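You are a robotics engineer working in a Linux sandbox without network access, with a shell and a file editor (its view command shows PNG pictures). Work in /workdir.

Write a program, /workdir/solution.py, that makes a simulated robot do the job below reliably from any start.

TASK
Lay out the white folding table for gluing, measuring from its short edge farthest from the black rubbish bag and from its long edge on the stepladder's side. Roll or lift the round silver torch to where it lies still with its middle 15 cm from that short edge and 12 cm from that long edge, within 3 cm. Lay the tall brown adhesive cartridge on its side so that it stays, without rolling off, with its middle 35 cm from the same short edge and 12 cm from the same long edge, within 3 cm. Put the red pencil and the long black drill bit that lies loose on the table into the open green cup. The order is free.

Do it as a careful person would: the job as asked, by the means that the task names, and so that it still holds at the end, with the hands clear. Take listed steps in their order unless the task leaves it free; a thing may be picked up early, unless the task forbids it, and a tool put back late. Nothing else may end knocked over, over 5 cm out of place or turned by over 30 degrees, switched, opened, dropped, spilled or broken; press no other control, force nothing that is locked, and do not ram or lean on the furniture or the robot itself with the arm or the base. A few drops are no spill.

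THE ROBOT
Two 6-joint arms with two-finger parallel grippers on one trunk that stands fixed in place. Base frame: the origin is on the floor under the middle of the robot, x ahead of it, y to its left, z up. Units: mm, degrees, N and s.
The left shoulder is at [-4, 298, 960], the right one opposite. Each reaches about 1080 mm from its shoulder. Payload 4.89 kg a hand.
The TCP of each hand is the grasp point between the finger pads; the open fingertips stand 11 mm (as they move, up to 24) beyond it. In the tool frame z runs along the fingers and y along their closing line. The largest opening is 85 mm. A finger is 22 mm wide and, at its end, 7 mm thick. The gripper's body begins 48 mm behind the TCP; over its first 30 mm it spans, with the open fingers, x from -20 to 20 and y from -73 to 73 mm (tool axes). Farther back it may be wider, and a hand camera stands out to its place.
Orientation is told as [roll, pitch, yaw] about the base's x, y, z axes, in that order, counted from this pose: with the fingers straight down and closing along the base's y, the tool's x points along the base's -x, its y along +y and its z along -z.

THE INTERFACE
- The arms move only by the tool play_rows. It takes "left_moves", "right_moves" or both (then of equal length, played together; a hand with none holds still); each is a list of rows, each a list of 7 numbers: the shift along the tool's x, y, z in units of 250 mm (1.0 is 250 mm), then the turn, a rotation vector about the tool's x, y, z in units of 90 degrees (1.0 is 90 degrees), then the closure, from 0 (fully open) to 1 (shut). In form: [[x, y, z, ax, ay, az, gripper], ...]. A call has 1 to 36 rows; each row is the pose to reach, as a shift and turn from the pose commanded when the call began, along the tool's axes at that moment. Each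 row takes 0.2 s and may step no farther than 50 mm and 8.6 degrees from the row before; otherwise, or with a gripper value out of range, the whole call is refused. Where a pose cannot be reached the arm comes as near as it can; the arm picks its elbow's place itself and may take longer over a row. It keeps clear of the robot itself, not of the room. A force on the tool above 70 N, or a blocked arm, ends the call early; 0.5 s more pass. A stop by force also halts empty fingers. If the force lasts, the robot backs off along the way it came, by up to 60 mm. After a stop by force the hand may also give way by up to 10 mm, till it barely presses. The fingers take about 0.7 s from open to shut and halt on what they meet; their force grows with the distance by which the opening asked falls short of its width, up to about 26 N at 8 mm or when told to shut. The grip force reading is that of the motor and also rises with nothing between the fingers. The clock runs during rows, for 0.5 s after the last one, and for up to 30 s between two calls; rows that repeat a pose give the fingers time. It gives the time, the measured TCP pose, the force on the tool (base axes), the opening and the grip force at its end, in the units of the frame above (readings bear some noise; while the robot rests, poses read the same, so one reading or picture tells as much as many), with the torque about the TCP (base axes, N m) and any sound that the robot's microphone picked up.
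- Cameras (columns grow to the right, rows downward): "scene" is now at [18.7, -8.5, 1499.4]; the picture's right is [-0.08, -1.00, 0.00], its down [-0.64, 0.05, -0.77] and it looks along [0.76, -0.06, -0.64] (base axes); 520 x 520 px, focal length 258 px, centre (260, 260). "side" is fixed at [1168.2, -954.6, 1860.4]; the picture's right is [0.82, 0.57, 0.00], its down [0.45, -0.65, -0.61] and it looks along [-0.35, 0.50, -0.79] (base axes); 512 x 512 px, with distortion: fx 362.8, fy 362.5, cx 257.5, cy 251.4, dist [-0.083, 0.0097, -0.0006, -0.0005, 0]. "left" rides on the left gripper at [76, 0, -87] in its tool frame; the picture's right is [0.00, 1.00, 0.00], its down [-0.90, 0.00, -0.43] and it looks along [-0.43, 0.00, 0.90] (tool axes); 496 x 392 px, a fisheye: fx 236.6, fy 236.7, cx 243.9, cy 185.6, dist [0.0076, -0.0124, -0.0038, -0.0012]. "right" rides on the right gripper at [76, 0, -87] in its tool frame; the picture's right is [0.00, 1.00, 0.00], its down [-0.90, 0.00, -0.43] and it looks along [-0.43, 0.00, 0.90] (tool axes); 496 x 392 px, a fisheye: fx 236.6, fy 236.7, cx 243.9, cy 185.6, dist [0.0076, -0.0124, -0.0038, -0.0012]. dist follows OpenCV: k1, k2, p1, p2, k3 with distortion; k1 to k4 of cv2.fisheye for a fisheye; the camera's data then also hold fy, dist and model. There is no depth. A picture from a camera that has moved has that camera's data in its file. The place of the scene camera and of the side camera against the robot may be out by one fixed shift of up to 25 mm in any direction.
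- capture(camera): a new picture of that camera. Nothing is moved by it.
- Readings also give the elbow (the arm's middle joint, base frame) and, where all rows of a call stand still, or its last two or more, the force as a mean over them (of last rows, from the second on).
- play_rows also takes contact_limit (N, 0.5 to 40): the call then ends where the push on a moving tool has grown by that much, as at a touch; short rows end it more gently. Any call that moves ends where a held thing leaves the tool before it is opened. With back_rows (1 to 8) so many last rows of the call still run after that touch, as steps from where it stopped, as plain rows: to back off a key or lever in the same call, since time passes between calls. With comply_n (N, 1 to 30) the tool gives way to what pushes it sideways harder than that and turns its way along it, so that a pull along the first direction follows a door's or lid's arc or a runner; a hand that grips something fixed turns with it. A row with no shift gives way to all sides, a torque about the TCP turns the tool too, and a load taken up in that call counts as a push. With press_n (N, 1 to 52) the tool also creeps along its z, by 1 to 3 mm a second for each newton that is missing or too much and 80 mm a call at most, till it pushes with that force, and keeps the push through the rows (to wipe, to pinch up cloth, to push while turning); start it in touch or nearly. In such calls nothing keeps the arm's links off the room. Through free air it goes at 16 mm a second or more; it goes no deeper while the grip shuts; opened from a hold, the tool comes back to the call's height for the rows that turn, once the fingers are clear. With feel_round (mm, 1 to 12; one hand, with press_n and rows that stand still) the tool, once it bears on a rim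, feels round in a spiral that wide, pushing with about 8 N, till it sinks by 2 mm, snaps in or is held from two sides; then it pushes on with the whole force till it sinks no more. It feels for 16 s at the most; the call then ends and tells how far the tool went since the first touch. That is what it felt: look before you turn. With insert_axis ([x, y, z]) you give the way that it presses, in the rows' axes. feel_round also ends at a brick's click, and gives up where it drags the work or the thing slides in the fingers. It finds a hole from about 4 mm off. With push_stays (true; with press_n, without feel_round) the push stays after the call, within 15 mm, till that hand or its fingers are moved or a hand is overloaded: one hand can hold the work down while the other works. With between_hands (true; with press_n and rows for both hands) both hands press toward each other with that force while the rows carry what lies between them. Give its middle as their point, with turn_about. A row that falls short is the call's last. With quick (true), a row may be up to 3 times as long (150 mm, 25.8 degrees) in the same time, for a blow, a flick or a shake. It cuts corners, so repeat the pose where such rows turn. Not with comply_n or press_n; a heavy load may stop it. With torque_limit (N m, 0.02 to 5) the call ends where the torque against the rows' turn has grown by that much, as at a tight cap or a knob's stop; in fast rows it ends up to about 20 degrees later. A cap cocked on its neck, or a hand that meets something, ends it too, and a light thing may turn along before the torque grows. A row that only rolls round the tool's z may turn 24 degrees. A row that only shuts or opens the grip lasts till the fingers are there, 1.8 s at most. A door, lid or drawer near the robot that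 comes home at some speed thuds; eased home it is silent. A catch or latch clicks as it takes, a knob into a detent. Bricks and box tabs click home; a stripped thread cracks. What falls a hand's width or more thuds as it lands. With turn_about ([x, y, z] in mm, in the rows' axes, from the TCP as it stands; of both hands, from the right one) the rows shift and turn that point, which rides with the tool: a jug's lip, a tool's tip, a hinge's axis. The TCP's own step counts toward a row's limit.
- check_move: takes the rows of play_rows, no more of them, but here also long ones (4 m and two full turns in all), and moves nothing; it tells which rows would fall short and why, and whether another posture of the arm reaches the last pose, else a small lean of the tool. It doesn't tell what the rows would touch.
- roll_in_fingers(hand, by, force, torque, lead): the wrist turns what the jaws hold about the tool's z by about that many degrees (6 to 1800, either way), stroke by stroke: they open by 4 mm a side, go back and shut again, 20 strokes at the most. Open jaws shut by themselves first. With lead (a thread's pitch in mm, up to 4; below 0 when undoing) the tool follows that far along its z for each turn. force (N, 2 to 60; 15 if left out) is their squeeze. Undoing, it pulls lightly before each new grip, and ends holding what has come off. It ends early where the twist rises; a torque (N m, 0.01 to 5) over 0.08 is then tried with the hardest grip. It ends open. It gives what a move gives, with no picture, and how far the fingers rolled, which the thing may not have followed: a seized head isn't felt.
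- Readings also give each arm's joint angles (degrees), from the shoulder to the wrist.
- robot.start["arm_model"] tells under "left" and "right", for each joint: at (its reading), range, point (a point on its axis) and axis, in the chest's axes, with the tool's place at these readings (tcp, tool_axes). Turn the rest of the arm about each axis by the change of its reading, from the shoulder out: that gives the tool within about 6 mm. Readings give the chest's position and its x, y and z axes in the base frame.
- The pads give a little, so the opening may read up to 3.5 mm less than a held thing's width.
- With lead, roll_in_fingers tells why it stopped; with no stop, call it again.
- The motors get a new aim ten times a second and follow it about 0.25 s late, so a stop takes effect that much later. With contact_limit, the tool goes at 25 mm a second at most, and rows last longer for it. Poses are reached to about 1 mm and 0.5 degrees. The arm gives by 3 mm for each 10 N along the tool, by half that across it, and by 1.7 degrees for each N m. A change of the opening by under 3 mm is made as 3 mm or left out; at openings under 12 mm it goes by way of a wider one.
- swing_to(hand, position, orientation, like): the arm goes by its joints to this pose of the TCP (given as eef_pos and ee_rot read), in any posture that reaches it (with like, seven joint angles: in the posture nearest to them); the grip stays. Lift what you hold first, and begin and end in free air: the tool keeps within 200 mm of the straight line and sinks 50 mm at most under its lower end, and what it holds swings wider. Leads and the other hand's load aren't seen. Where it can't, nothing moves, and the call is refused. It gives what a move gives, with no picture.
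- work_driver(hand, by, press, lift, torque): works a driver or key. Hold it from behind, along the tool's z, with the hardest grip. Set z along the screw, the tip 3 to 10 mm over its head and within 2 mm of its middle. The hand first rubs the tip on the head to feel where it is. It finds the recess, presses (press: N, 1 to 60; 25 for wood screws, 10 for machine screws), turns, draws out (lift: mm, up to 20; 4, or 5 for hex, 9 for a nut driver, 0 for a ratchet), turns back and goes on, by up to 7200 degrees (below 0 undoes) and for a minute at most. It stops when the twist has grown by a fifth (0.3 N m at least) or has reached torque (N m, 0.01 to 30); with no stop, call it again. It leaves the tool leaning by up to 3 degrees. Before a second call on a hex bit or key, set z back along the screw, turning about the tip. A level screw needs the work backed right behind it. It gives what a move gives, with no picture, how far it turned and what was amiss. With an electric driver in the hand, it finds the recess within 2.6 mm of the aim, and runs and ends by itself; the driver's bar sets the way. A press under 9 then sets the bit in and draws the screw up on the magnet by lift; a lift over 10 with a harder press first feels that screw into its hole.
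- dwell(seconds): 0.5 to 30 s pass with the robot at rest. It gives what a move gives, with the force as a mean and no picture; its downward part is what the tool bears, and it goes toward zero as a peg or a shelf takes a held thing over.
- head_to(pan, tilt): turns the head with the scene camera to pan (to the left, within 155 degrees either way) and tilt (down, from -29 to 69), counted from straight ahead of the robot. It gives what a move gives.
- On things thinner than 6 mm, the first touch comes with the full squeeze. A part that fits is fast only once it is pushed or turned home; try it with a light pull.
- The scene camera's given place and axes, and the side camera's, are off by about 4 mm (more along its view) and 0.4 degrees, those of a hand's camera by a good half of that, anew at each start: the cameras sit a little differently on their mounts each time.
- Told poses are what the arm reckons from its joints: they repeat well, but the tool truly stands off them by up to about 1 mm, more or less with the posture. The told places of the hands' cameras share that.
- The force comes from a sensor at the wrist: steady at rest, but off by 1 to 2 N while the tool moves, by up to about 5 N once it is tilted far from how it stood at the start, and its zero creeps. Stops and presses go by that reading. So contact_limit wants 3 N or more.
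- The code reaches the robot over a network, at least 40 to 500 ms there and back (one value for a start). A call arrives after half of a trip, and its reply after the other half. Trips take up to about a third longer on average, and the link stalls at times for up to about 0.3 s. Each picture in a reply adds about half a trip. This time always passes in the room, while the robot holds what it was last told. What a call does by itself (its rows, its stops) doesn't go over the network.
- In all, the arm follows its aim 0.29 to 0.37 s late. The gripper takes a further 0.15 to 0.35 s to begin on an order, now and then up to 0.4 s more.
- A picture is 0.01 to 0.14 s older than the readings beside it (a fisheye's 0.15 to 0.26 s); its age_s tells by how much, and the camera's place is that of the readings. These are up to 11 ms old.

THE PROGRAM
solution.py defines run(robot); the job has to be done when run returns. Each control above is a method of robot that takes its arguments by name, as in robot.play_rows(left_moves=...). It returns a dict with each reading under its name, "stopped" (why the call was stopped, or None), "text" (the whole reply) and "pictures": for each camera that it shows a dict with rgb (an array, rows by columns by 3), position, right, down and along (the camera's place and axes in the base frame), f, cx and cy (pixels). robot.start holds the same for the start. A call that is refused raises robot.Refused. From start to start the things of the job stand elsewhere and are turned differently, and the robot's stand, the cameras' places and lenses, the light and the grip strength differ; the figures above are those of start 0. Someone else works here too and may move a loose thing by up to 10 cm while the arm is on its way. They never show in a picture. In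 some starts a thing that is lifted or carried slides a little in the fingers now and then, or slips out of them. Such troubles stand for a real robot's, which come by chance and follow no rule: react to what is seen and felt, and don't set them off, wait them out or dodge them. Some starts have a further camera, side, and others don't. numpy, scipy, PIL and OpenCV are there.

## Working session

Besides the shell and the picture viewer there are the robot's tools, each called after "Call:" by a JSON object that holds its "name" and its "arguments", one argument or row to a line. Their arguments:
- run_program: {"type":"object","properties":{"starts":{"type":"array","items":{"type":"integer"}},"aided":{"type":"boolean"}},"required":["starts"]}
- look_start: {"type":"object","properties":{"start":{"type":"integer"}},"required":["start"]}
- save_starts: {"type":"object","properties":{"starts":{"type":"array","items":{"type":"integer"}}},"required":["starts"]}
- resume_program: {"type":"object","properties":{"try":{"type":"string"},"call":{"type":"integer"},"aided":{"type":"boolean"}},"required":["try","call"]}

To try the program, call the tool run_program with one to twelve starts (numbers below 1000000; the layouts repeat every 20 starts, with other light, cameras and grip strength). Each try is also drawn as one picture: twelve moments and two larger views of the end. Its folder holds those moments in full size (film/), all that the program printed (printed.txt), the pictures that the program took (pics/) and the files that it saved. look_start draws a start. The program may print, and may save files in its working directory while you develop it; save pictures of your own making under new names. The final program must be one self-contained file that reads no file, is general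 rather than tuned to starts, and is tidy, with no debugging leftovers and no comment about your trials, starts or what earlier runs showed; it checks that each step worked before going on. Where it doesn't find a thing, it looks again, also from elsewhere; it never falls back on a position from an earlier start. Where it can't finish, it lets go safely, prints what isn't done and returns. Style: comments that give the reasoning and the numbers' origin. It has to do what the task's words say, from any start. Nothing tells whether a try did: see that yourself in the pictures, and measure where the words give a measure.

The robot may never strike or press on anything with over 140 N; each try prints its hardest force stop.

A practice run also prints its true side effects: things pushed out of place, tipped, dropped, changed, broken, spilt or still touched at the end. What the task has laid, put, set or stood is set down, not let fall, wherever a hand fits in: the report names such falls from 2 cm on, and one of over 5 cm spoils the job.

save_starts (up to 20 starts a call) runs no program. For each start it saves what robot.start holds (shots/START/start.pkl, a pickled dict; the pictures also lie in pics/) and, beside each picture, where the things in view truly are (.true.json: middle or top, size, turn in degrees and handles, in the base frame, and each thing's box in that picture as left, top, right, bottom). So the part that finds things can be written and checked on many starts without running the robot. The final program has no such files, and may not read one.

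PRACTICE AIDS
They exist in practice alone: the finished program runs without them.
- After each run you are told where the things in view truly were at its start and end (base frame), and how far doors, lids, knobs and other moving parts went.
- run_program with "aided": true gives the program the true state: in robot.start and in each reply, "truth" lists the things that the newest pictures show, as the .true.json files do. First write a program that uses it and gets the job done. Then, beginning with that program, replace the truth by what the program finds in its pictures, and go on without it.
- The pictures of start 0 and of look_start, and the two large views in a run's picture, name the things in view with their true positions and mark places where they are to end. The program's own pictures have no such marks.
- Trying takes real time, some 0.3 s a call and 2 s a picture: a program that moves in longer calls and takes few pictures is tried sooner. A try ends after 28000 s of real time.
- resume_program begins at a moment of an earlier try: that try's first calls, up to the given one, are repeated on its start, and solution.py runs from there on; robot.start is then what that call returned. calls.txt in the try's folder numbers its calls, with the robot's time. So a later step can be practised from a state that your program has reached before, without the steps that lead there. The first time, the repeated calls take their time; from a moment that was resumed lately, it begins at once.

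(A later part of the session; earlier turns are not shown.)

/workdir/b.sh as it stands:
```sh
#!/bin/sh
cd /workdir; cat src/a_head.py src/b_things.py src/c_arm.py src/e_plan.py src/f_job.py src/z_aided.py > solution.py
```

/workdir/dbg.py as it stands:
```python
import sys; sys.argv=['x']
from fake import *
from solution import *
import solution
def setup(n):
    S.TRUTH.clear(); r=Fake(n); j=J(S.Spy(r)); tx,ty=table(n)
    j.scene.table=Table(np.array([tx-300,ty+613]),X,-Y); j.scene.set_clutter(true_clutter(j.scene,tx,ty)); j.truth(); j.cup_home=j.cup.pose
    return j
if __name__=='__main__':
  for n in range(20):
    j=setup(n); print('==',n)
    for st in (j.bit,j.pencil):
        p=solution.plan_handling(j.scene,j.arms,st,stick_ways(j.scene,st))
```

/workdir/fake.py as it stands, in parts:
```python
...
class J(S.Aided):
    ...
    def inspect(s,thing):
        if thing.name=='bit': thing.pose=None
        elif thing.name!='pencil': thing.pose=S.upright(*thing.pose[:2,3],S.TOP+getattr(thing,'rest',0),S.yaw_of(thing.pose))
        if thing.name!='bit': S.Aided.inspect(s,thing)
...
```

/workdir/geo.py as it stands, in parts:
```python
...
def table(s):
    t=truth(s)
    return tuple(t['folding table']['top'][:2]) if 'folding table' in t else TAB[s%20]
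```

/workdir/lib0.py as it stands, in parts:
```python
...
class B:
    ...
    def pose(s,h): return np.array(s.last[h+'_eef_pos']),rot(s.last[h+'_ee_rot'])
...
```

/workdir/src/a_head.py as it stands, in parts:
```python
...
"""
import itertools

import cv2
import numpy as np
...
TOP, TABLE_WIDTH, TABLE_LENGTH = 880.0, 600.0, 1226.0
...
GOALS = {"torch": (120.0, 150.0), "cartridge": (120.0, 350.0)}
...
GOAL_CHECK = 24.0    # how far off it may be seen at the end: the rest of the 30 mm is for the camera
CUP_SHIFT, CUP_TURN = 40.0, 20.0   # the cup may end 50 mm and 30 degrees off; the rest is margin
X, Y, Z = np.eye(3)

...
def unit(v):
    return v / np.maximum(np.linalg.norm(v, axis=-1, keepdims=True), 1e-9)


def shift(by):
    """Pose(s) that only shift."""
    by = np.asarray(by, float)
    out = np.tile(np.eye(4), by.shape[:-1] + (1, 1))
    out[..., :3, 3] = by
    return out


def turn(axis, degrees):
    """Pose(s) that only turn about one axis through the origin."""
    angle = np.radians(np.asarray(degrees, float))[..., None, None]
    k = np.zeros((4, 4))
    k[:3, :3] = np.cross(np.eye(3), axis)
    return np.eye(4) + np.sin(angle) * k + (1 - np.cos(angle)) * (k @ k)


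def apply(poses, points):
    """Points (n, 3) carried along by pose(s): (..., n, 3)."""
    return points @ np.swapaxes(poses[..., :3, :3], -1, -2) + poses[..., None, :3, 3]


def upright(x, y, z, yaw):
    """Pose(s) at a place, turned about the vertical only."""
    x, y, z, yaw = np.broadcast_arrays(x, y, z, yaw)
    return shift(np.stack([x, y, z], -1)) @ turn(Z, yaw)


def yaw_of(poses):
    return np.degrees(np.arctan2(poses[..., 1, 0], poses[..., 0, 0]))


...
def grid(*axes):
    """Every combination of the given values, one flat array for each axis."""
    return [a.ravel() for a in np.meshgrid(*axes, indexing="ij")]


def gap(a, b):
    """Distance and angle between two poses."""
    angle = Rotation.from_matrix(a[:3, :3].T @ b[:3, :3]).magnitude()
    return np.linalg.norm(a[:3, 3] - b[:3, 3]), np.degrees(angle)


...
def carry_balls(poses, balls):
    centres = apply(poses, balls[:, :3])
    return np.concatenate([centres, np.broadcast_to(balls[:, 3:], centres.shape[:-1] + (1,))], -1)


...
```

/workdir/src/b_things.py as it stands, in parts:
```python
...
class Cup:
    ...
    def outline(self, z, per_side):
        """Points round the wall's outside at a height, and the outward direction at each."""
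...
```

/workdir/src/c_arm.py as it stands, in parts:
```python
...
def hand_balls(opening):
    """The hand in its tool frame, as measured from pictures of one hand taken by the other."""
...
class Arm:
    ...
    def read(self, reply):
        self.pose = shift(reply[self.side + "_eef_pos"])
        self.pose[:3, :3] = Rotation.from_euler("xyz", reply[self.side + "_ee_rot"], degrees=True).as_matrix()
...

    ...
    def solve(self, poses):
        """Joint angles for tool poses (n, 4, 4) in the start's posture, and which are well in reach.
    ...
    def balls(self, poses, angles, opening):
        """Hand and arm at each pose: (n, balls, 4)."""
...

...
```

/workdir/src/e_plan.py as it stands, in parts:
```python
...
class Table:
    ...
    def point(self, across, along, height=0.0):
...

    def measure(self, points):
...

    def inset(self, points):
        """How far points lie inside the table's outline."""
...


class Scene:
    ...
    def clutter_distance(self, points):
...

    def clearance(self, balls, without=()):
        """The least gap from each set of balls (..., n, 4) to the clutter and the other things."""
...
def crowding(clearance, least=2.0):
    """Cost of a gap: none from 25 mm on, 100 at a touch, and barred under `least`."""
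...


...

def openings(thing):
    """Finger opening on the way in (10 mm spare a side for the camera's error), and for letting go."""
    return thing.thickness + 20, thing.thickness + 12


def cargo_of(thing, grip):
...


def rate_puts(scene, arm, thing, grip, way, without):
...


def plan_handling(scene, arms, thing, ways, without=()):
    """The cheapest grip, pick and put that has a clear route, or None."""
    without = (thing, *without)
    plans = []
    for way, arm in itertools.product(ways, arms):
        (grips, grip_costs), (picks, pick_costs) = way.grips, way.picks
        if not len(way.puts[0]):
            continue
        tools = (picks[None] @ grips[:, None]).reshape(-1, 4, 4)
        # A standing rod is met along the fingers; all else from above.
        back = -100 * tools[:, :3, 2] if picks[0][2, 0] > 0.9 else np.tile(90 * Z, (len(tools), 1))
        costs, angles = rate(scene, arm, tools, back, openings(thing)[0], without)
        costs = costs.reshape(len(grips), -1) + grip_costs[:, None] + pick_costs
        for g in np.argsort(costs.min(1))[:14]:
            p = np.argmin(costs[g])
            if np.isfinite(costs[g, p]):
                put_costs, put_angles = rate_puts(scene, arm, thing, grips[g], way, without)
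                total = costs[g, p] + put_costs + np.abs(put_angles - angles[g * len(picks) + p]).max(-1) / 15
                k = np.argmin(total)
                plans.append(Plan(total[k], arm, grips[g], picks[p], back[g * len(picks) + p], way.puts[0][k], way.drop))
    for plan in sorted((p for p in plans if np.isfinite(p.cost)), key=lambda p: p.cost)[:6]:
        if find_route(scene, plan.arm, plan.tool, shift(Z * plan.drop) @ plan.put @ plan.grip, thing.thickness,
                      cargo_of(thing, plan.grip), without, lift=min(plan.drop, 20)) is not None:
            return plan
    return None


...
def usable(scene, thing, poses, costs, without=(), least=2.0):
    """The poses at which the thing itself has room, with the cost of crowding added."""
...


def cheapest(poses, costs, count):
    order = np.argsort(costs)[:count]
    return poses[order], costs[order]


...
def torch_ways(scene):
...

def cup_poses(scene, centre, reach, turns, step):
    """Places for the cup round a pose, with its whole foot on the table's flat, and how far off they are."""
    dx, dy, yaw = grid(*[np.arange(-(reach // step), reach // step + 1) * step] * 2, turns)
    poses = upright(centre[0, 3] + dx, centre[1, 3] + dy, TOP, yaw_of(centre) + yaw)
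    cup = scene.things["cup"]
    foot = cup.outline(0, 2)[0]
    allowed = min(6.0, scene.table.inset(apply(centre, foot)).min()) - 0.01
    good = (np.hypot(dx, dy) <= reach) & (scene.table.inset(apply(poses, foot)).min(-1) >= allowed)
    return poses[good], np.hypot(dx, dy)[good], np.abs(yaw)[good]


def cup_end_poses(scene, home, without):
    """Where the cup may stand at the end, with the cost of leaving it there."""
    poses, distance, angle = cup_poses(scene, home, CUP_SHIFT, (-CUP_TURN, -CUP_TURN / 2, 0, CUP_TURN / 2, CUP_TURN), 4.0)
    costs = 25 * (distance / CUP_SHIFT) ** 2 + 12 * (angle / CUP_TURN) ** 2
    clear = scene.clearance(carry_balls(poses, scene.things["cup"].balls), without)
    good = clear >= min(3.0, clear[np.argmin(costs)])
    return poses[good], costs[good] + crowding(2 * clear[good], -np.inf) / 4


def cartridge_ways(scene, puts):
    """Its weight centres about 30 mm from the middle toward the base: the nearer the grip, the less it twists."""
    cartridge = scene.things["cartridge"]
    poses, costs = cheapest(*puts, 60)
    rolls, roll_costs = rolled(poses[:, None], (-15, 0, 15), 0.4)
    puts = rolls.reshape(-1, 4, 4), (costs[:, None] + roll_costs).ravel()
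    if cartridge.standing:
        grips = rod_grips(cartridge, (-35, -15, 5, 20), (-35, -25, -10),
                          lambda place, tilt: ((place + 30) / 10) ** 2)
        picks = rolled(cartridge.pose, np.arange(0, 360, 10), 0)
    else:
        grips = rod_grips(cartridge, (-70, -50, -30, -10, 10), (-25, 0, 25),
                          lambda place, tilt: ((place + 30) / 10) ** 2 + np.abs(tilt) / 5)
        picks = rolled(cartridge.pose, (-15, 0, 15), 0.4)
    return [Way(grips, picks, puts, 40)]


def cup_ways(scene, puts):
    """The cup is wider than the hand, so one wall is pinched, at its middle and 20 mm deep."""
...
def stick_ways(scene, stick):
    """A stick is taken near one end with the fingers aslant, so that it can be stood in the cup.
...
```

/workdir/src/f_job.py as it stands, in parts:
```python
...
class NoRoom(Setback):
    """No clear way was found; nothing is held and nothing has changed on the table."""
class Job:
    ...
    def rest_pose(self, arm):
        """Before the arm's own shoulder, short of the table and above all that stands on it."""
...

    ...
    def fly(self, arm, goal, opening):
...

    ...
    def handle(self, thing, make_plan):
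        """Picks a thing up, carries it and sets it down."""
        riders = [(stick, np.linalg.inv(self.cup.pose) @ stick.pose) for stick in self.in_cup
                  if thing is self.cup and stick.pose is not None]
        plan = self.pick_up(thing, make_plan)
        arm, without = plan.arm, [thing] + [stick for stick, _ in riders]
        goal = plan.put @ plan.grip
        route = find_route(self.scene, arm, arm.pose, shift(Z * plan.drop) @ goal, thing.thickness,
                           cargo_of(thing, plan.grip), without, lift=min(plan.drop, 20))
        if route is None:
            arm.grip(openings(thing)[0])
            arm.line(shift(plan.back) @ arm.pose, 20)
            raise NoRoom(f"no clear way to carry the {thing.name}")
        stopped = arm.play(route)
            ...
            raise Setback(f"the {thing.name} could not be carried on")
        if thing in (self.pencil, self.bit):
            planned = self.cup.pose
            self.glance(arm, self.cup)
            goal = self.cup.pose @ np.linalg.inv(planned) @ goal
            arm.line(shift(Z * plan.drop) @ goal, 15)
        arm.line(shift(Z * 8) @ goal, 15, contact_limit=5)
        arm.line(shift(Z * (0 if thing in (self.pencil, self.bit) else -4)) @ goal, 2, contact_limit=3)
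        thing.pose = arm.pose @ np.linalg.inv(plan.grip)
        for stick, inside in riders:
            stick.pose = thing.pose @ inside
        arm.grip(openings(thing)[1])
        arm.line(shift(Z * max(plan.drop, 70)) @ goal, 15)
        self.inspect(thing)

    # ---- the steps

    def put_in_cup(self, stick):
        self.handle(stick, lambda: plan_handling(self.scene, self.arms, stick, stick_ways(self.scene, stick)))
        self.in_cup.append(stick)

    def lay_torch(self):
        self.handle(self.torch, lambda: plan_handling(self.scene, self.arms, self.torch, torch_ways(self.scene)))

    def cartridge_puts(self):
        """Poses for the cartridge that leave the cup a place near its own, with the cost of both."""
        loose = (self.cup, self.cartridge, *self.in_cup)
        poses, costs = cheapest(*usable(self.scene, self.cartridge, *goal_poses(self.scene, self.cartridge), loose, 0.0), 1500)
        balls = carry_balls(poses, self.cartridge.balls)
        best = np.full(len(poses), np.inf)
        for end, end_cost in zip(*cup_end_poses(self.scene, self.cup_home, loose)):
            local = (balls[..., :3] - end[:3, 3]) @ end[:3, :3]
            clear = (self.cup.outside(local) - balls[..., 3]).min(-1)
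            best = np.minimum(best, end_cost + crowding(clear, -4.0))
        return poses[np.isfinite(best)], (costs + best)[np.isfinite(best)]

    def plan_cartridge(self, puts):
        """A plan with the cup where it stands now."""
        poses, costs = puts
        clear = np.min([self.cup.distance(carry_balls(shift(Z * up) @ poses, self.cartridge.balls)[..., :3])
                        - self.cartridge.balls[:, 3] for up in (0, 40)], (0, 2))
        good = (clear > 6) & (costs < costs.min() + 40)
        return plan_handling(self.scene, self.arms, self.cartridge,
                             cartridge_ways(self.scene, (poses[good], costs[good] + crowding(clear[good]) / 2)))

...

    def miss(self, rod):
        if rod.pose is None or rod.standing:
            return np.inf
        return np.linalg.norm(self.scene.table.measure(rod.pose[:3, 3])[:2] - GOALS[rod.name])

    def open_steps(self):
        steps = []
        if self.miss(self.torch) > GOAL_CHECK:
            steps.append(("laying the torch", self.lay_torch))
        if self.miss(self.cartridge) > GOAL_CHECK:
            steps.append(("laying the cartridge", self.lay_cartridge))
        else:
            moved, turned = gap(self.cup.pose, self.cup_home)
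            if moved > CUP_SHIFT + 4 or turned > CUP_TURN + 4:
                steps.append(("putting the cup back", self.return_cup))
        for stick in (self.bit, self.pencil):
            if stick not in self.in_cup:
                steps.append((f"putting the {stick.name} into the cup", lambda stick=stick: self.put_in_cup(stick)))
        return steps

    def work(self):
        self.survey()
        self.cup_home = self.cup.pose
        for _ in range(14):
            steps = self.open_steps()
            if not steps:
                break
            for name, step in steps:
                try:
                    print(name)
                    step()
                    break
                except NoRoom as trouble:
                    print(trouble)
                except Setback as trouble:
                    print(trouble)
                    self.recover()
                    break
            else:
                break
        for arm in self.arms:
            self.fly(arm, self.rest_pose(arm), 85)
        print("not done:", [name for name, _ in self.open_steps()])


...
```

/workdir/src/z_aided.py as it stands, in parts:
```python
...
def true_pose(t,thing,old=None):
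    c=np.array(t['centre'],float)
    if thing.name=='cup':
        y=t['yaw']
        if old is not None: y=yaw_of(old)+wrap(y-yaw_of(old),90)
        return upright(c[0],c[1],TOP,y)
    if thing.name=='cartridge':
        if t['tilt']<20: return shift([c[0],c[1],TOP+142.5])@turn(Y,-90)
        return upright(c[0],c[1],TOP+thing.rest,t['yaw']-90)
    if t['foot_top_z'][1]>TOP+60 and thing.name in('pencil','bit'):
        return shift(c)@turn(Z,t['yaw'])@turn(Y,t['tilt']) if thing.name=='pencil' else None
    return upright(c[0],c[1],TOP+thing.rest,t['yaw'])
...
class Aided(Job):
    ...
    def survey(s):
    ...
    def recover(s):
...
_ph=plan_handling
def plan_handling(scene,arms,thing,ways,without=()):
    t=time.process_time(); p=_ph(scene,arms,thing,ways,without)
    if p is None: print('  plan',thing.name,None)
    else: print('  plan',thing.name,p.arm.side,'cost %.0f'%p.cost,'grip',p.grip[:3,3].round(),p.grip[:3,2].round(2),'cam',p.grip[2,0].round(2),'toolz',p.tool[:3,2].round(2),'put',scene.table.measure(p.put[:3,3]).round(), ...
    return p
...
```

```bash
cd /workdir; python - <<'E'
s=open('src/e_plan.py').read()
s=s.replace('''def plan_handling(scene, arms, thing, ways, without=()):
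    """The cheapest grip, pick and put that has a clear route, or None."""
    without = (thing, *without)
''','''def plan_handling(scene, arms, thing, ways, without=(), riders=()):
    """The cheapest grip, pick and put that has a clear route, or None.

    Things in `without` are thought away; `riders` are in the way of the grip, but then travel along.
    """
    without = (thing, *without)
''')
s=s.replace("rate_puts(scene, arm, thing, grips[g], way, without)","rate_puts(scene, arm, thing, grips[g], way, (*without, *riders))")
s=s.replace("cargo_of(thing, plan.grip), without, lift=min(plan.drop, 20)) is not None","cargo_of(thing, plan.grip), (*without, *riders), lift=min(plan.drop, 20)) is not None")
a=s.index("def cup_poses"); b=s.index("def cartridge_ways")
s=s[:a]+'''def cup_poses(scene, centre, reach, turns, step):
    """Places for the cup round a pose: how far off and how turned each is, and the cost of its footing.

    Its foot is 90 mm wide, so it stands safely even with 12 mm of it over the table's edge.
    """
    dx, dy, yaw = grid(*[np.arange(-(reach // step), reach // step + 1) * step] * 2, turns)
    poses = upright(centre[0, 3] + dx, centre[1, 3] + dy, TOP, yaw_of(centre) + yaw)
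    foot = scene.things["cup"].outline(0, 2)[0]
    over = min(6.0, scene.table.inset(apply(centre, foot)).min()) - scene.table.inset(apply(poses, foot)).min(-1)
    good = (np.hypot(dx, dy) <= reach) & (over < 12)
    return poses[good], np.hypot(dx, dy)[good], np.abs(yaw)[good], 2 * np.maximum(over[good], 0)


def cup_end_poses(scene, home, without):
    """Where the cup may stand at the end, with the cost of leaving it there."""
    poses, distance, angle, footing = cup_poses(scene, home, CUP_SHIFT, np.linspace(-CUP_TURN, CUP_TURN, 5), 4.0)
    costs = 25 * (distance / CUP_SHIFT) ** 2 + 12 * (angle / CUP_TURN) ** 2 + footing
    clear = scene.clearance(carry_balls(poses, scene.things["cup"].balls), without)
    good = clear >= min(3.0, clear[np.argmin(costs)])
    return poses[good], costs[good] + crowding(2 * clear[good], -np.inf) / 4


'''+s[b:]
open('src/e_plan.py','w').write(s)

s=open('src/f_job.py').read()
a=s.index("    # ---- the steps"); b=s.index("    def cartridge_puts")
s=s[:a]+'''    # ---- the steps

    def plan(self, thing, ways, without=()):
        return plan_handling(self.scene, self.arms, thing, ways, without, self.in_cup if thing is self.cup else ())

    def put_in_cup(self, stick, limit):
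        direct = self.plan(stick, stick_ways(self.scene, stick))
        if direct is None or direct.cost > CROWDED:
            if limit <= CROWDED:
                raise NoRoom(f"little room to handle the {stick.name}")
            self.clear_cup_away(stick, direct, self.plan(stick, stick_ways(self.scene, stick), (self.cup, *self.in_cup)))
        self.handle(stick, lambda: self.plan(stick, stick_ways(self.scene, stick)))
        self.in_cup.append(stick)

    def lay_torch(self, limit):
        self.handle(self.torch, lambda: self.plan(self.torch, torch_ways(self.scene)))

'''+s[b:]
a=s.index("        return plan_handling(self.scene, self.arms, self.cartridge,\n"); b=s.index("    def miss")
s=s[:a]+'''        return self.plan(self.cartridge, cartridge_ways(self.scene, (poses[good], costs[good] + crowding(clear[good]) / 2)))

    def lay_cartridge(self, limit):
        puts = self.cartridge_puts()
        self.clear_cup_away(self.cartridge, self.plan_cartridge(puts),
                            self.plan(self.cartridge, cartridge_ways(self.scene, puts), (self.cup, *self.in_cup)))
        self.handle(self.cartridge, lambda: self.plan_cartridge(puts))

    def clear_cup_away(self, thing, direct, free):
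        """Moves the cup aside if the plan without it (`free`) is much roomier than the one with it."""
        if free is None:
            raise NoRoom(f"no clear way to handle the {thing.name}")
        if direct is None or direct.cost > free.cost + CROWDED:
            try:
                self.move_cup(lambda: self.cup_parking(thing, free))
            except NoRoom:
                if direct is None:
                    raise

    def cup_parking(self, thing, plan):
        """Places for the cup that keep it clear of a plan for another thing."""
        tools = [shift(plan.back * s) @ plan.tool for s in (0, 0.5, 1)]
        if thing is self.cartridge:
            tools += [shift(Z * up) @ plan.put @ plan.grip for up in (0, 30, 60)]
        tools = np.stack(tools)
        swept = np.concatenate([plan.arm.balls(tools, plan.arm.solve(tools)[0], openings(thing)[0]).reshape(-1, 4),
                                carry_balls(tools, cargo_of(thing, plan.grip)).reshape(-1, 4)])
        poses, distance, angle, footing = cup_poses(self.scene, self.cup_home, 160, (-15, 0, 15), 8.0)
        clear = np.array([(self.cup.distance(swept[:, :3], pose) - swept[:, 3]).min() for pose in poses])
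        # Within its allowed shift it need not be brought back afterwards.
        costs = crowding(clear, 6.0) + distance / 5 + angle / 3 + footing + 25 * (distance > CUP_SHIFT)
        return usable(self.scene, self.cup, poses, costs, self.in_cup, 4.0)

    def move_cup(self, make_puts):
        self.handle(self.cup, lambda: self.plan(self.cup, cup_ways(self.scene, make_puts())))

    def return_cup(self, limit):
        self.move_cup(lambda: cup_end_poses(self.scene, self.cup_home, (self.cup, *self.in_cup)))

'''+s[b:]
a=s.index("    def open_steps"); b=s.index("        for arm in self.arms:\n            self.fly(arm, self.rest_pose(arm), 85)\n        print(\"not done")
s=s[:a]+'''    def open_steps(self):
        steps = []
        if self.miss(self.torch) > GOAL_CHECK:
            steps.append(("laying the torch", self.lay_torch))
        for stick in (self.bit, self.pencil):
            if stick not in self.in_cup:
                steps.append((f"putting the {stick.name} into the cup", partial(self.put_in_cup, stick)))
        if self.miss(self.cartridge) > GOAL_CHECK:
            steps.append(("laying the cartridge", self.lay_cartridge))
        moved, turned = gap(self.cup.pose, self.cup_home)
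        if not steps and (moved > CUP_SHIFT + 4 or turned > CUP_TURN + 4):
            steps.append(("putting the cup back", self.return_cup))
        return steps

    def work(self):
        self.survey()
        self.cup_home = self.cup.pose
        for _ in range(14):
            steps = self.open_steps()
            if not steps:
                break
            for limit, (name, step) in itertools.product((CROWDED, np.inf), steps):
                try:
                    print(name)
                    step(limit)
                    break
                except NoRoom as trouble:
                    print(trouble)
                except Setback as trouble:
                    print(trouble)
                    self.recover()
                    break
            else:
                break
'''+s[b:]
open('src/f_job.py','w').write(s)
s=open('src/a_head.py').read()
s=s.replace("import itertools\n","import itertools\nfrom functools import partial\n").replace("X, Y, Z = np.eye(3)","CROWDED = 60.0       # the cost of a plan that comes within about 6 mm of something\nX, Y, Z = np.eye(3)")
open('src/a_head.py','w').write(s)
s=open('src/z_aided.py').read()
s=s.replace("def plan_handling(scene,arms,thing,ways,without=()):\n    t=time.process_time(); p=_ph(scene,arms,thing,ways,without)","def plan_handling(scene,arms,thing,ways,without=(),riders=()):\n    t=time.process_time(); p=_ph(scene,arms,thing,ways,without,riders)")
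s=s.replace("""        return shift(c)@turn(Z,t['yaw'])@turn(Y,t['tilt']) if thing.name=='pencil' else None""","""        return shift(c)@turn(Z,t['yaw'])@turn(Y,t['tilt']*(-1 if old is not None and old[2,0]>0 else 1)) if thing.name=='pencil' else None""")
open('src/z_aided.py','w').write(s)
s=open('fake.py').read()
s=s.replace("""        elif thing.name!='pencil':""","""        elif thing.name=='pencil':
            p=thing.pose; d=p[:3,0]*np.sign(p[2,0]); h=S.unit(d*[1,1,0]); c=s.cup.pose[:3,3]+(p[:3,3]-s.cup.pose[:3,3])@np.cross(S.Z,h)*np.cross(S.Z,h)+S.Z*62
            thing.pose=S.shift(c)@S.turn(S.Z,np.degrees(np.arctan2(h[1],h[0])))@S.turn(S.Y,-50)
        else:""")
open('fake.py','w').write(s)
E
cat > fs.sh <<'E'
#!/bin/sh
# offline summary of all layouts
cd /workdir
(python fake.py 0 1 2 3 4 5 6 7 8 9 2>&1| grep -v "^   #" > /tmp/f0.txt) & python fake.py 10 11 12 13 14 15 16 17 18 19 2>&1| grep -v "^   #" > /tmp/f1.txt; wait
cat /tmp/f0.txt /tmp/f1.txt | awk '/^=====/{printf "\n%s: ",$2} /^  plan/{ if($3=="None") printf "%s:- ",substr($2,1,3); else printf "%s:%s%s ",substr($2,1,3),substr($3,1,1),$5} /^(laying|putting)/{printf "| "} /^not done|^cpu|Error/{printf "%s ",$0}'
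E
chmod +x fs.sh; ./b.sh; ./fs.sh
```

```text
0: | tor:l1 | bit:r11 bit:r11 | pen:l10 pen:l10 | car:- car:l73 cup:l25 car:l80 not done: [] cpu 21 sim 178 
1: | tor:l0 | bit:r14 bit:r14 | pen:l10 pen:l10 | car:r115 car:l47 cup:r8 car:l47 not done: [] cpu 26 sim 182 
2: | tor:l0 | bit:r9 bit:r9 | pen:r72 | car:r78 car:l36 car:r78 | pen:r72 | pen:r72 pen:r11 cup:r178 pen:r18 | cup:r1 not done: [] cpu 48 sim 200 
3: | tor:l0 | bit:r8 bit:r8 | pen:l13 pen:l13 | car:- car:r112 cup:r46 car:r113 | cup:l22 not done: [] cpu 25 sim 210 
4: | tor:l1 | bit:r11 bit:r11 | pen:l35 pen:l35 | car:- car:r155 cup:- | car:- car:r155 cup:- not done: ['laying the cartridge'] cpu 20 sim 137 
5: | tor:l1 | bit:r11 bit:r11 | pen:r17 pen:r17 | car:- car:l60 cup:r42 car:l60 | cup:r10 not done: [] cpu 23 sim 203 
6: | tor:l1 | bit:r11 bit:r11 | pen:l12 pen:l12 | car:- car:r116 cup:l65 car:l117 | cup:r31 not done: [] cpu 29 sim 210 
7: | tor:l0 | bit:r11 bit:r11 | pen:l11 pen:l11 | car:- car:l91 cup:l63 car:l97 | cup:l20 not done: [] cpu 31 sim 215 
8: | tor:l1 | bit:r11 bit:r11 | pen:l77 | car:l125 car:l41 cup:r54 car:l42 | pen:- | pen:- pen:r13 cup:r64 pen:r13 | cup:r2 not done: [] cpu 36 sim 215 
9: | tor:l1 | bit:r11 bit:r11 | pen:r10 pen:r10 | car:- car:l72 cup:- | car:- car:l72 cup:- not done: ['laying the cartridge'] cpu 20 sim 129 
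10: | tor:l0 | bit:r11 bit:r11 | pen:l13 pen:l13 | car:- car:l72 cup:l44 car:l72 | cup:r18 not done: [] cpu 24 sim 197 
11: | tor:l1 | bit:r63 | pen:r11 pen:r11 | bit:r139 | car:- car:l65 cup:r29 car:l79 | bit:r130 | bit:r130 bit:r111 bit:r130 not done: [] cpu 29 sim 182 
12: | tor:l1 | bit:r48 bit:r48 | pen:r66 | car:l105 car:l37 cup:l70 car:l37 | pen:r53 pen:r53 | cup:l0 not done: [] cpu 30 sim 201 
13: | tor:l1 | bit:r20 bit:r20 | pen:l13 pen:l13 | car:- car:l61 cup:r38 car:l61 | cup:l11 not done: [] cpu 26 sim 212 
14: | tor:l1 | bit:r65 | pen:l11 pen:l11 | bit:r139 | car:- car:l64 cup:l38 car:l64 | bit:r137 | bit:r137 bit:r114 bit:r137 | cup:r12 not done: [] cpu 43 sim 199 
15: | tor:l1 | bit:r11 bit:r11 | pen:l58 pen:l58 | car:- car:l69 cup:r39 car:l69 | cup:r16 not done: [] cpu 23 sim 211 
16: | tor:l1 | bit:r8 bit:r8 | pen:r133 | car:l89 car:l37 car:l89 | pen:r133 | pen:r133 pen:r10 cup:r52 pen:l14 | cup:r1 not done: [] cpu 41 sim 224 
17: | tor:l0 | bit:r11 bit:r11 | pen:l107 | car:l53 car:l36 car:l53 | pen:l107 | pen:l107 pen:r12 cup:r167 pen:r14 | cup:r2 not done: [] cpu 38 sim 208 
18: | tor:l1 | bit:r11 bit:r11 | pen:l61 | car:r75 car:l36 car:r75 | pen:l61 | pen:l61 pen:l11 pen:l61 not done: [] cpu 28 sim 169 
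19: | tor:l1 | bit:r27 bit:r27 | pen:r17 pen:r17 | car:l68 car:l37 car:l68 not done: [] cpu 31 sim 171 
```

```bash
cd /workdir; cat > draw.py <<'E'
import numpy as np, cv2, solution as S
def top(scene,balls=(),sc=1.2,vmax=900,umax=420):
    u,v=np.meshgrid(np.arange(umax,-100,-1/sc),np.arange(-40,vmax,1/sc),indexing='ij')
    im=np.full(u.shape+(3,),255,np.uint8); im[(u<0)|(v<0)]=200
    for z,g in ((3,190),(20,150),(45,110),(100,60)):
        im[scene.clutter_distance(scene.table.point(u,v,z))<0]=g
    col={'torch':(200,200,0),'cartridge':(0,140,255),'pencil':(0,0,255),'bit':(0,0,0),'cup':(0,160,0)}
    def circ(b,c,th):
        for x in b.reshape(-1,4):
            m=scene.table.measure(x[:3]); cv2.circle(im,(int((m[1]+40)*sc),int((umax-m[0])*sc)),int(x[3]*sc),c,th,cv2.LINE_AA)
    for t in scene.things.values():
        if t.pose is not None: circ(S.carry_balls(t.pose,t.balls),col[t.name],-1)
    for b,c in balls:
        b=b.reshape(-1,4); circ(b[b[:,2]-b[:,3]<S.TOP+125],c,1)
    for g in S.GOALS.values(): cv2.circle(im,(int((g[1]+40)*sc),int((umax-g[0])*sc)),int(30*sc),(255,0,255),1)
    return im
def plan_balls(p,thing):
    t=np.stack([p.tool,p.put@p.grip])
    b=p.arm.balls(t,p.arm.solve(t)[0],S.openings(thing)[0])
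    return [(b[0],(255,0,0)),(b[1],(255,0,160)),(S.carry_balls(p.put,thing.balls),(0,100,200))]
E
cat > t.py <<'E'
from dbg import *
import draw
ims=[]
for n in (4,9):
    j=setup(n); j.pencil.pose=j.bit.pose=None; j.torch.pose=upright(*j.scene.table.point(120,150,19),0)
    puts=j.cartridge_puts(); free=j.plan(j.cartridge,cartridge_ways(j.scene,puts),(j.cup,))
    pk=j.cup_parking(j.cartridge,free); print(len(pk[0]),np.sort(pk[1])[:5].round(), j.scene.table.measure(cheapest(*pk,6)[0][:,:3,3])[:,:2].round().tolist())
    p=j.plan(j.cup,cup_ways(j.scene,pk))
    ims.append(draw.top(j.scene,draw.plan_balls(free,j.cartridge)+(draw.plan_balls(p,j.cup) if p else [])))
cv2.imwrite('v/a.png',np.vstack(ims))
E
python t.py
```

```text
  plan cartridge right cost 155 grip [-31.  -0.   8.] [-0.42  0.   -0.91] cam 0.42 toolz [ 0.91  0.   -0.42] put [120. 354.  24.] [-0.34  0.94  0.  ] toolz [ 0.36 -0.32 -0.88] 1.7s
0 [] []
  plan cup None
  plan cartridge left cost 72 grip [-31.  -0.   8.] [-0.42  0.   -0.91] cam 0.42 toolz [ 0.91  0.   -0.42] put [116. 362.  24.] [ 0.91 -0.42  0.  ] toolz [-0.38  0.18 -0.91] 1.0s
0 [] []
  plan cup None
```

View /workdir/v/a.png

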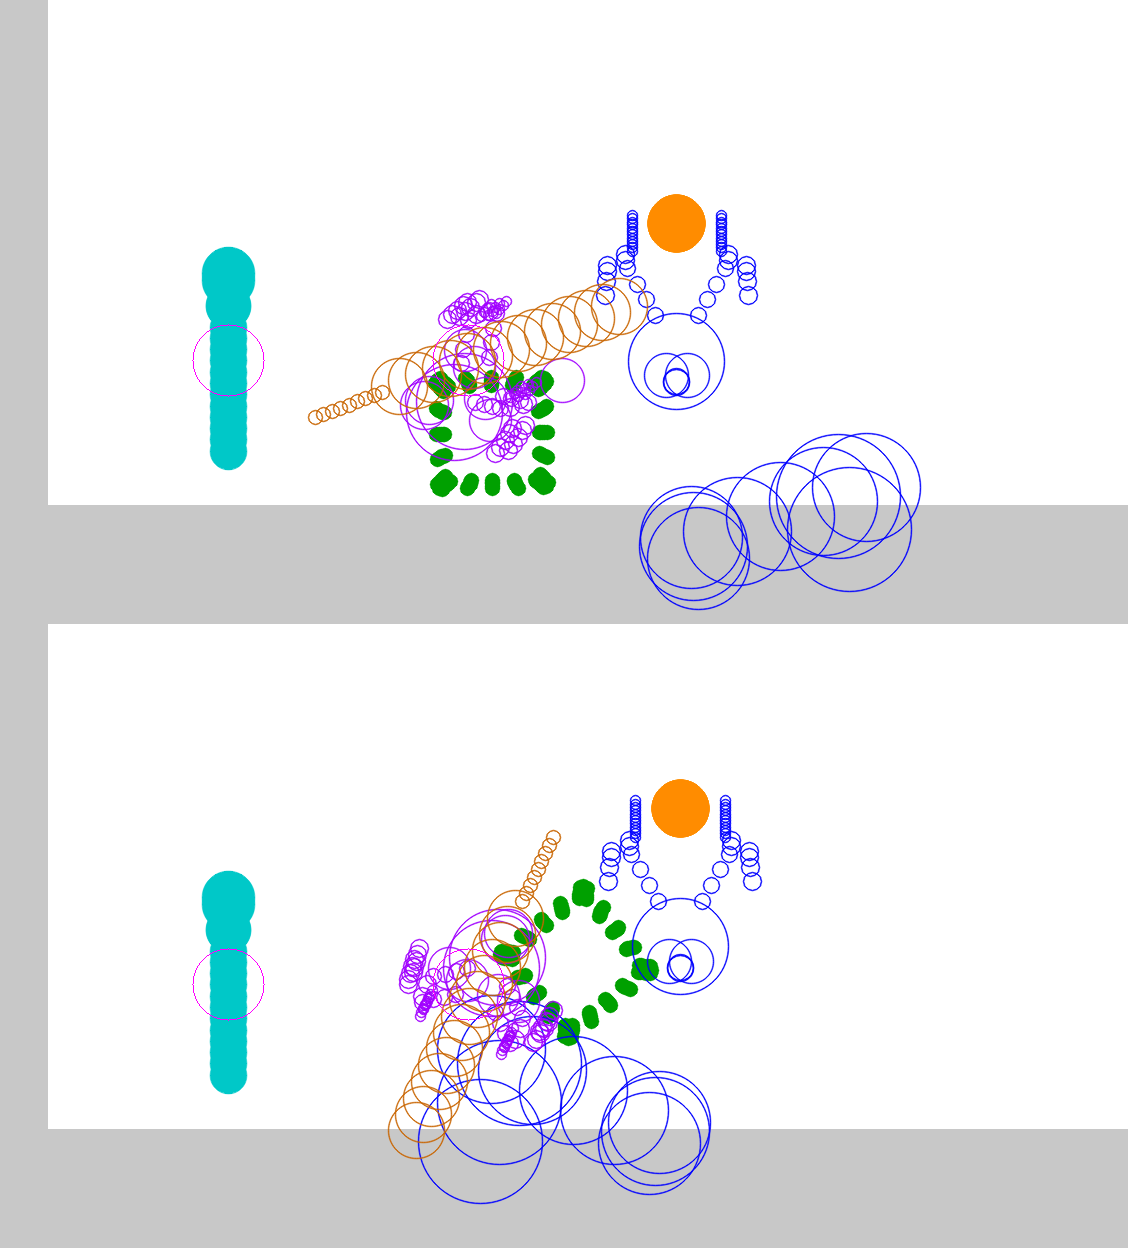

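```bash
cd /workdir; sed -i 's/scene.table.point(u,v,z))<0\]/scene.table.point(u,v,z))<1]/' draw.py; python - <<'E'
s=open('src/f_job.py').read()
a=s.index("    def put_in_cup"); b=s.index("    def lay_torch")
s=s[:a]+'''    def put_in_cup(self, stick, patient):
        def make_plan(without=()):
            return self.plan(stick, stick_ways(self.scene, stick), without)

        # The bit vanishes in the cup while the pencil stands out, so the bit should go first.
        if patient and (stick is self.pencil and self.bit not in self.in_cup or cost_of(make_plan()) > CROWDED):
            raise NoRoom(f"the {stick.name} can wait")
        self.clear_cup_away(stick, make_plan)
        self.handle(stick, make_plan)
        self.in_cup.append(stick)

'''+s[b:]
s=s.replace("def lay_torch(self, limit)","def lay_torch(self, patient)").replace("def return_cup(self, limit)","def return_cup(self, patient)")
a=s.index("    def plan_cartridge"); b=s.index("    def move_cup")
s=s[:a]+'''    def lay_cartridge(self, patient):
        def make_plan(without=()):
            poses, costs = self.cartridge_puts()
            if not without:
                balls = carry_balls(shift(Z * np.array([[[0]], [[40]]])) @ poses, self.cartridge.balls)
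                clear = (self.cup.distance(balls[..., :3]) - balls[..., 3]).min((0, 2))
                costs = np.where(costs < costs.min(initial=np.inf) + 40, costs + crowding(clear, 6.0) / 2, np.inf)
            return self.plan(self.cartridge, cartridge_ways(self.scene, (poses, costs)), without)

        self.clear_cup_away(self.cartridge, make_plan)
        self.handle(self.cartridge, make_plan)

    def place_cup(self, pose):
        """Notes the cup at a new place, with what is in it."""
        for stick in self.in_cup:
            if stick.pose is not None:
                stick.pose = pose @ np.linalg.inv(self.cup.pose) @ stick.pose
        self.cup.pose = pose

    def clear_cup_away(self, thing, make_plan):
        """Moves the cup aside if that makes enough room for the work on a thing to be worth the extra move."""
        best, best_cost = None, cost_of(make_plan()) - CROWDED
        free = make_plan((self.cup, *self.in_cup)) if best_cost > 0 else None
        if cost_of(free) >= best_cost:
            return
        poses, costs = self.cup_parking(thing, free)
        here = self.cup.pose
        for _ in range(6):
            if costs.min(initial=np.inf) / 2 + free.cost >= best_cost:
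                break
            pose, cost = poses[np.argmin(costs)], costs.min()
            costs = np.where(np.linalg.norm(poses[:, :3, 3] - pose[:3, 3], axis=1) < 25, np.inf, costs)
            cost = cost_of(self.plan(self.cup, cup_ways(self.scene, (pose[None], np.array([cost]))))) / 2
            if cost + free.cost < best_cost:
                self.place_cup(pose)
                cost += cost_of(make_plan())
                self.place_cup(here)
                if cost < best_cost:
                    best, best_cost = pose, cost
        if best is not None:
            self.move_cup(lambda: usable(self.scene, self.cup, best[None], np.zeros(1), self.in_cup))

    def cup_parking(self, thing, plan):
        """Places for the cup that leave room to set the cartridge down, or to pick a stick up."""
        tool = plan.put @ plan.grip if thing is self.cartridge else plan.tool
        tools = shift(Z * np.array([[0], [30], [60]])) @ tool
        swept = np.concatenate([carry_balls(tools, hand_balls(openings(thing)[0])),
                                carry_balls(tools, cargo_of(thing, plan.grip))], 1).reshape(-1, 4)
        poses, distance, angle, footing = cup_poses(self.scene, self.cup_home, 160, (-15, 0, 15), 8.0)
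        clear = np.array([(self.cup.distance(swept[:, :3], pose) - swept[:, 3]).min() for pose in poses])
        # Within its allowed shift it need not be brought back afterwards.
        costs = crowding(clear, 6.0) + distance / 5 + angle / 3 + footing + 40 * (distance > CUP_SHIFT)
        return usable(self.scene, self.cup, poses, costs, self.in_cup, 4.0)

'''+s[b:]
s=s.replace("for limit, (name, step) in itertools.product((CROWDED, np.inf), steps)","for patient, (name, step) in itertools.product((True, False), steps)").replace("step(limit)","step(patient)")
s=s.replace("""        riders = [(stick, np.linalg.inv(self.cup.pose) @ stick.pose) for stick in self.in_cup
                  if thing is self.cup and stick.pose is not None]
""","").replace("[thing] + [stick for stick, _ in riders]","(thing, *self.in_cup) if thing is self.cup else (thing,)")
s=s.replace("""        thing.pose = arm.pose @ np.linalg.inv(plan.grip)
        for stick, inside in riders:
            stick.pose = thing.pose @ inside
""","""        if thing is self.cup:
            self.place_cup(arm.pose @ np.linalg.inv(plan.grip))
        else:
            thing.pose = arm.pose @ np.linalg.inv(plan.grip)
""")
open('src/f_job.py','w').write(s)
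s=open('src/e_plan.py').read()
s=s.replace('''def openings(thing):''','''def cost_of(plan):
    return np.inf if plan is None else plan.cost


def openings(thing):''')
s=s.replace("""    order = np.argsort(costs)[:count]
""","""    order = np.argsort(costs)[:min(count, np.isfinite(costs).sum())]
""")
open('src/e_plan.py','w').write(s)
E
sed -i 's/printf "%s ",$0}/printf "%s ",$0} \/^  HANDLE\/{printf "[%s] ",substr($2,1,3)}/' fs.sh
cat >> src/z_aided.py <<'E'
_pu=Job.pick_up
def _pick(s,thing,mp):
    p=_pu(s,thing,mp); print('  HANDLE',thing.name); return p
Job.pick_up=_pick
E
./b.sh; ./fs.sh
```

```text
0: | tor:l1 [tor] | bit:r11 bit:r11 bit:r11 [bit] | pen:l10 pen:l10 pen:l10 [pen] | car:- car:l73 cup:l25 car:l80 cup:l0 [cup] car:l80 [car] not done: [] cpu 31 sim 178 
1: | tor:l0 [tor] | bit:r14 bit:r14 bit:r14 [bit] | pen:l10 pen:l10 pen:l10 [pen] | car:r115 car:l47 cup:r8 car:l47 cup:r0 [cup] car:l47 [car] not done: [] cpu 34 sim 182 
2: | tor:l0 [tor] | bit:r9 bit:r9 bit:r9 [bit] | pen:r72 | car:r78 car:l36 car:r78 [car] | pen:r72 | pen:r72 pen:r11 pen:r72 [pen] not done: [] cpu 41 sim 165 
3: | tor:l0 [tor] | bit:r8 bit:r8 bit:r8 [bit] | pen:l13 pen:l13 pen:l13 [pen] | car:- car:r112 cup:r61 car:l135 cup:r61 car:r113 cup:r61 car:l118 cup:l62 car:r112 cup:l1 [cup] car:r112 [car] | cup:r25 [cup] not done: [] cpu 43 sim 212 
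4: | tor:l1 [tor] | bit:r11 bit:r11 bit:r11 [bit] | pen:l35 pen:l35 pen:l35 [pen] | car:- car:r155 cup:l69 car:l158 cup:l1 [cup] car:l158 [car] | cup:r45 [cup] not done: [] cpu 35 sim 206 
5: | tor:l1 [tor] | bit:r11 bit:r11 bit:r11 [bit] | pen:r17 pen:r17 pen:r17 [pen] | car:- car:l60 cup:r57 car:l60 cup:r1 [cup] car:l60 [car] | cup:r10 [cup] not done: [] cpu 32 sim 205 
6: | tor:l1 [tor] | bit:r11 bit:r11 bit:r11 [bit] | pen:l12 pen:l12 pen:l12 [pen] | car:- car:r116 cup:l68 car:l117 cup:l1 [cup] car:l117 [car] | cup:r31 [cup] not done: [] cpu 37 sim 208 
7: | tor:l0 [tor] | bit:r11 bit:r11 bit:r11 [bit] | pen:l11 pen:l11 pen:l11 [pen] | car:- car:l91 cup:l53 car:l113 cup:l57 car:l110 cup:l61 car:l113 cup:l65 car:r110 cup:l79 car:l107 cup:l73 car:r110 cup:l1 [cup] car:l106 [car] | cup:l20 [cup] not done: [] cpu 63 sim 196 
8: | tor:l1 [tor] | bit:r11 bit:r11 bit:r11 [bit] | pen:l77 | car:l125 car:l41 car:l125 [car] | pen:l77 | pen:l77 pen:l11 pen:l77 [pen] not done: [] cpu 35 sim 165 
9: | tor:l1 [tor] | bit:r11 bit:r11 bit:r11 [bit] | pen:r10 pen:r10 pen:r10 [pen] | car:- car:l72 cup:l48 car:l106 cup:r53 car:l101 cup:l55 car:l71 cup:l0 [cup] car:l71 [car] | cup:l17 [cup] not done: [] cpu 48 sim 203 
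10: | tor:l0 [tor] | bit:r11 bit:r11 bit:r11 [bit] | pen:l13 pen:l13 pen:l13 [pen] | car:- car:l72 cup:l59 car:l72 cup:l1 [cup] car:l72 [car] | cup:r18 [cup] not done: [] cpu 34 sim 197 
11: | tor:l1 [tor] | bit:r63 | | car:- car:l65 cup:r29 car:l80 cup:r54 car:l69 cup:r56 car:l80 cup:r0 [cup] car:l80 [car] | bit:r63 | | bit:r63 bit:r62 bit:r63 [bit] | pen:r50 pen:r50 pen:r50 [pen] not done: [] cpu 42 sim 183 
12: | tor:l1 [tor] | bit:r48 bit:r48 bit:r48 [bit] | pen:r66 | car:l105 car:l37 car:l105 [car] | pen:r52 pen:r52 pen:r52 [pen] not done: [] cpu 36 sim 160 
13: | tor:l1 [tor] | bit:r20 bit:r20 bit:r20 [bit] | pen:l13 pen:l13 pen:l13 [pen] | car:- car:l61 cup:r53 car:l61 cup:r0 [cup] car:l61 [car] | cup:l11 [cup] not done: [] cpu 36 sim 212 
14: | tor:l1 [tor] | bit:r65 | | car:- car:l66 cup:r62 car:l76 cup:r66 car:r80 cup:r72 car:r95 cup:r1 [cup] car:l76 [car] | bit:r65 | | bit:r65 bit:r65 bit:r65 [bit] | pen:l13 pen:l13 pen:l13 [pen] | cup:r7 [cup] not done: [] cpu 59 sim 229 
15: | tor:l1 [tor] | bit:r11 bit:r11 bit:r11 [bit] | pen:l58 pen:l58 pen:l58 [pen] | car:- car:l69 cup:r54 car:l69 cup:r0 [cup] car:l69 [car] | cup:r16 [cup] not done: [] cpu 34 sim 211 
16: | tor:l1 [tor] | bit:r8 bit:r8 bit:r8 [bit] | pen:r133 | car:l89 car:l37 car:l89 [car] | pen:r133 | pen:r133 pen:r10 cup:r64 pen:l15 cup:r71 pen:l14 cup:r1 [cup] pen:l15 [pen] | cup:r1 [cup] not done: [] cpu 55 sim 224 
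17: | tor:l0 [tor] | bit:r11 bit:r11 bit:r11 [bit] | pen:l107 | car:l53 car:l53 [car] | pen:l107 | pen:l107 pen:r12 pen:l107 [pen] not done: [] cpu 27 sim 165 
18: | tor:l1 [tor] | bit:r11 bit:r11 bit:r11 [bit] | pen:l61 | car:r75 car:l36 car:r75 [car] | pen:l61 | pen:l61 pen:l11 pen:l61 [pen] not done: [] cpu 33 sim 169 
19: | tor:l1 [tor] | bit:r27 bit:r27 bit:r27 [bit] | pen:r17 pen:r17 pen:r17 [pen] | car:l68 car:l37 car:l68 [car] not done: [] cpu 44 sim 171 
```

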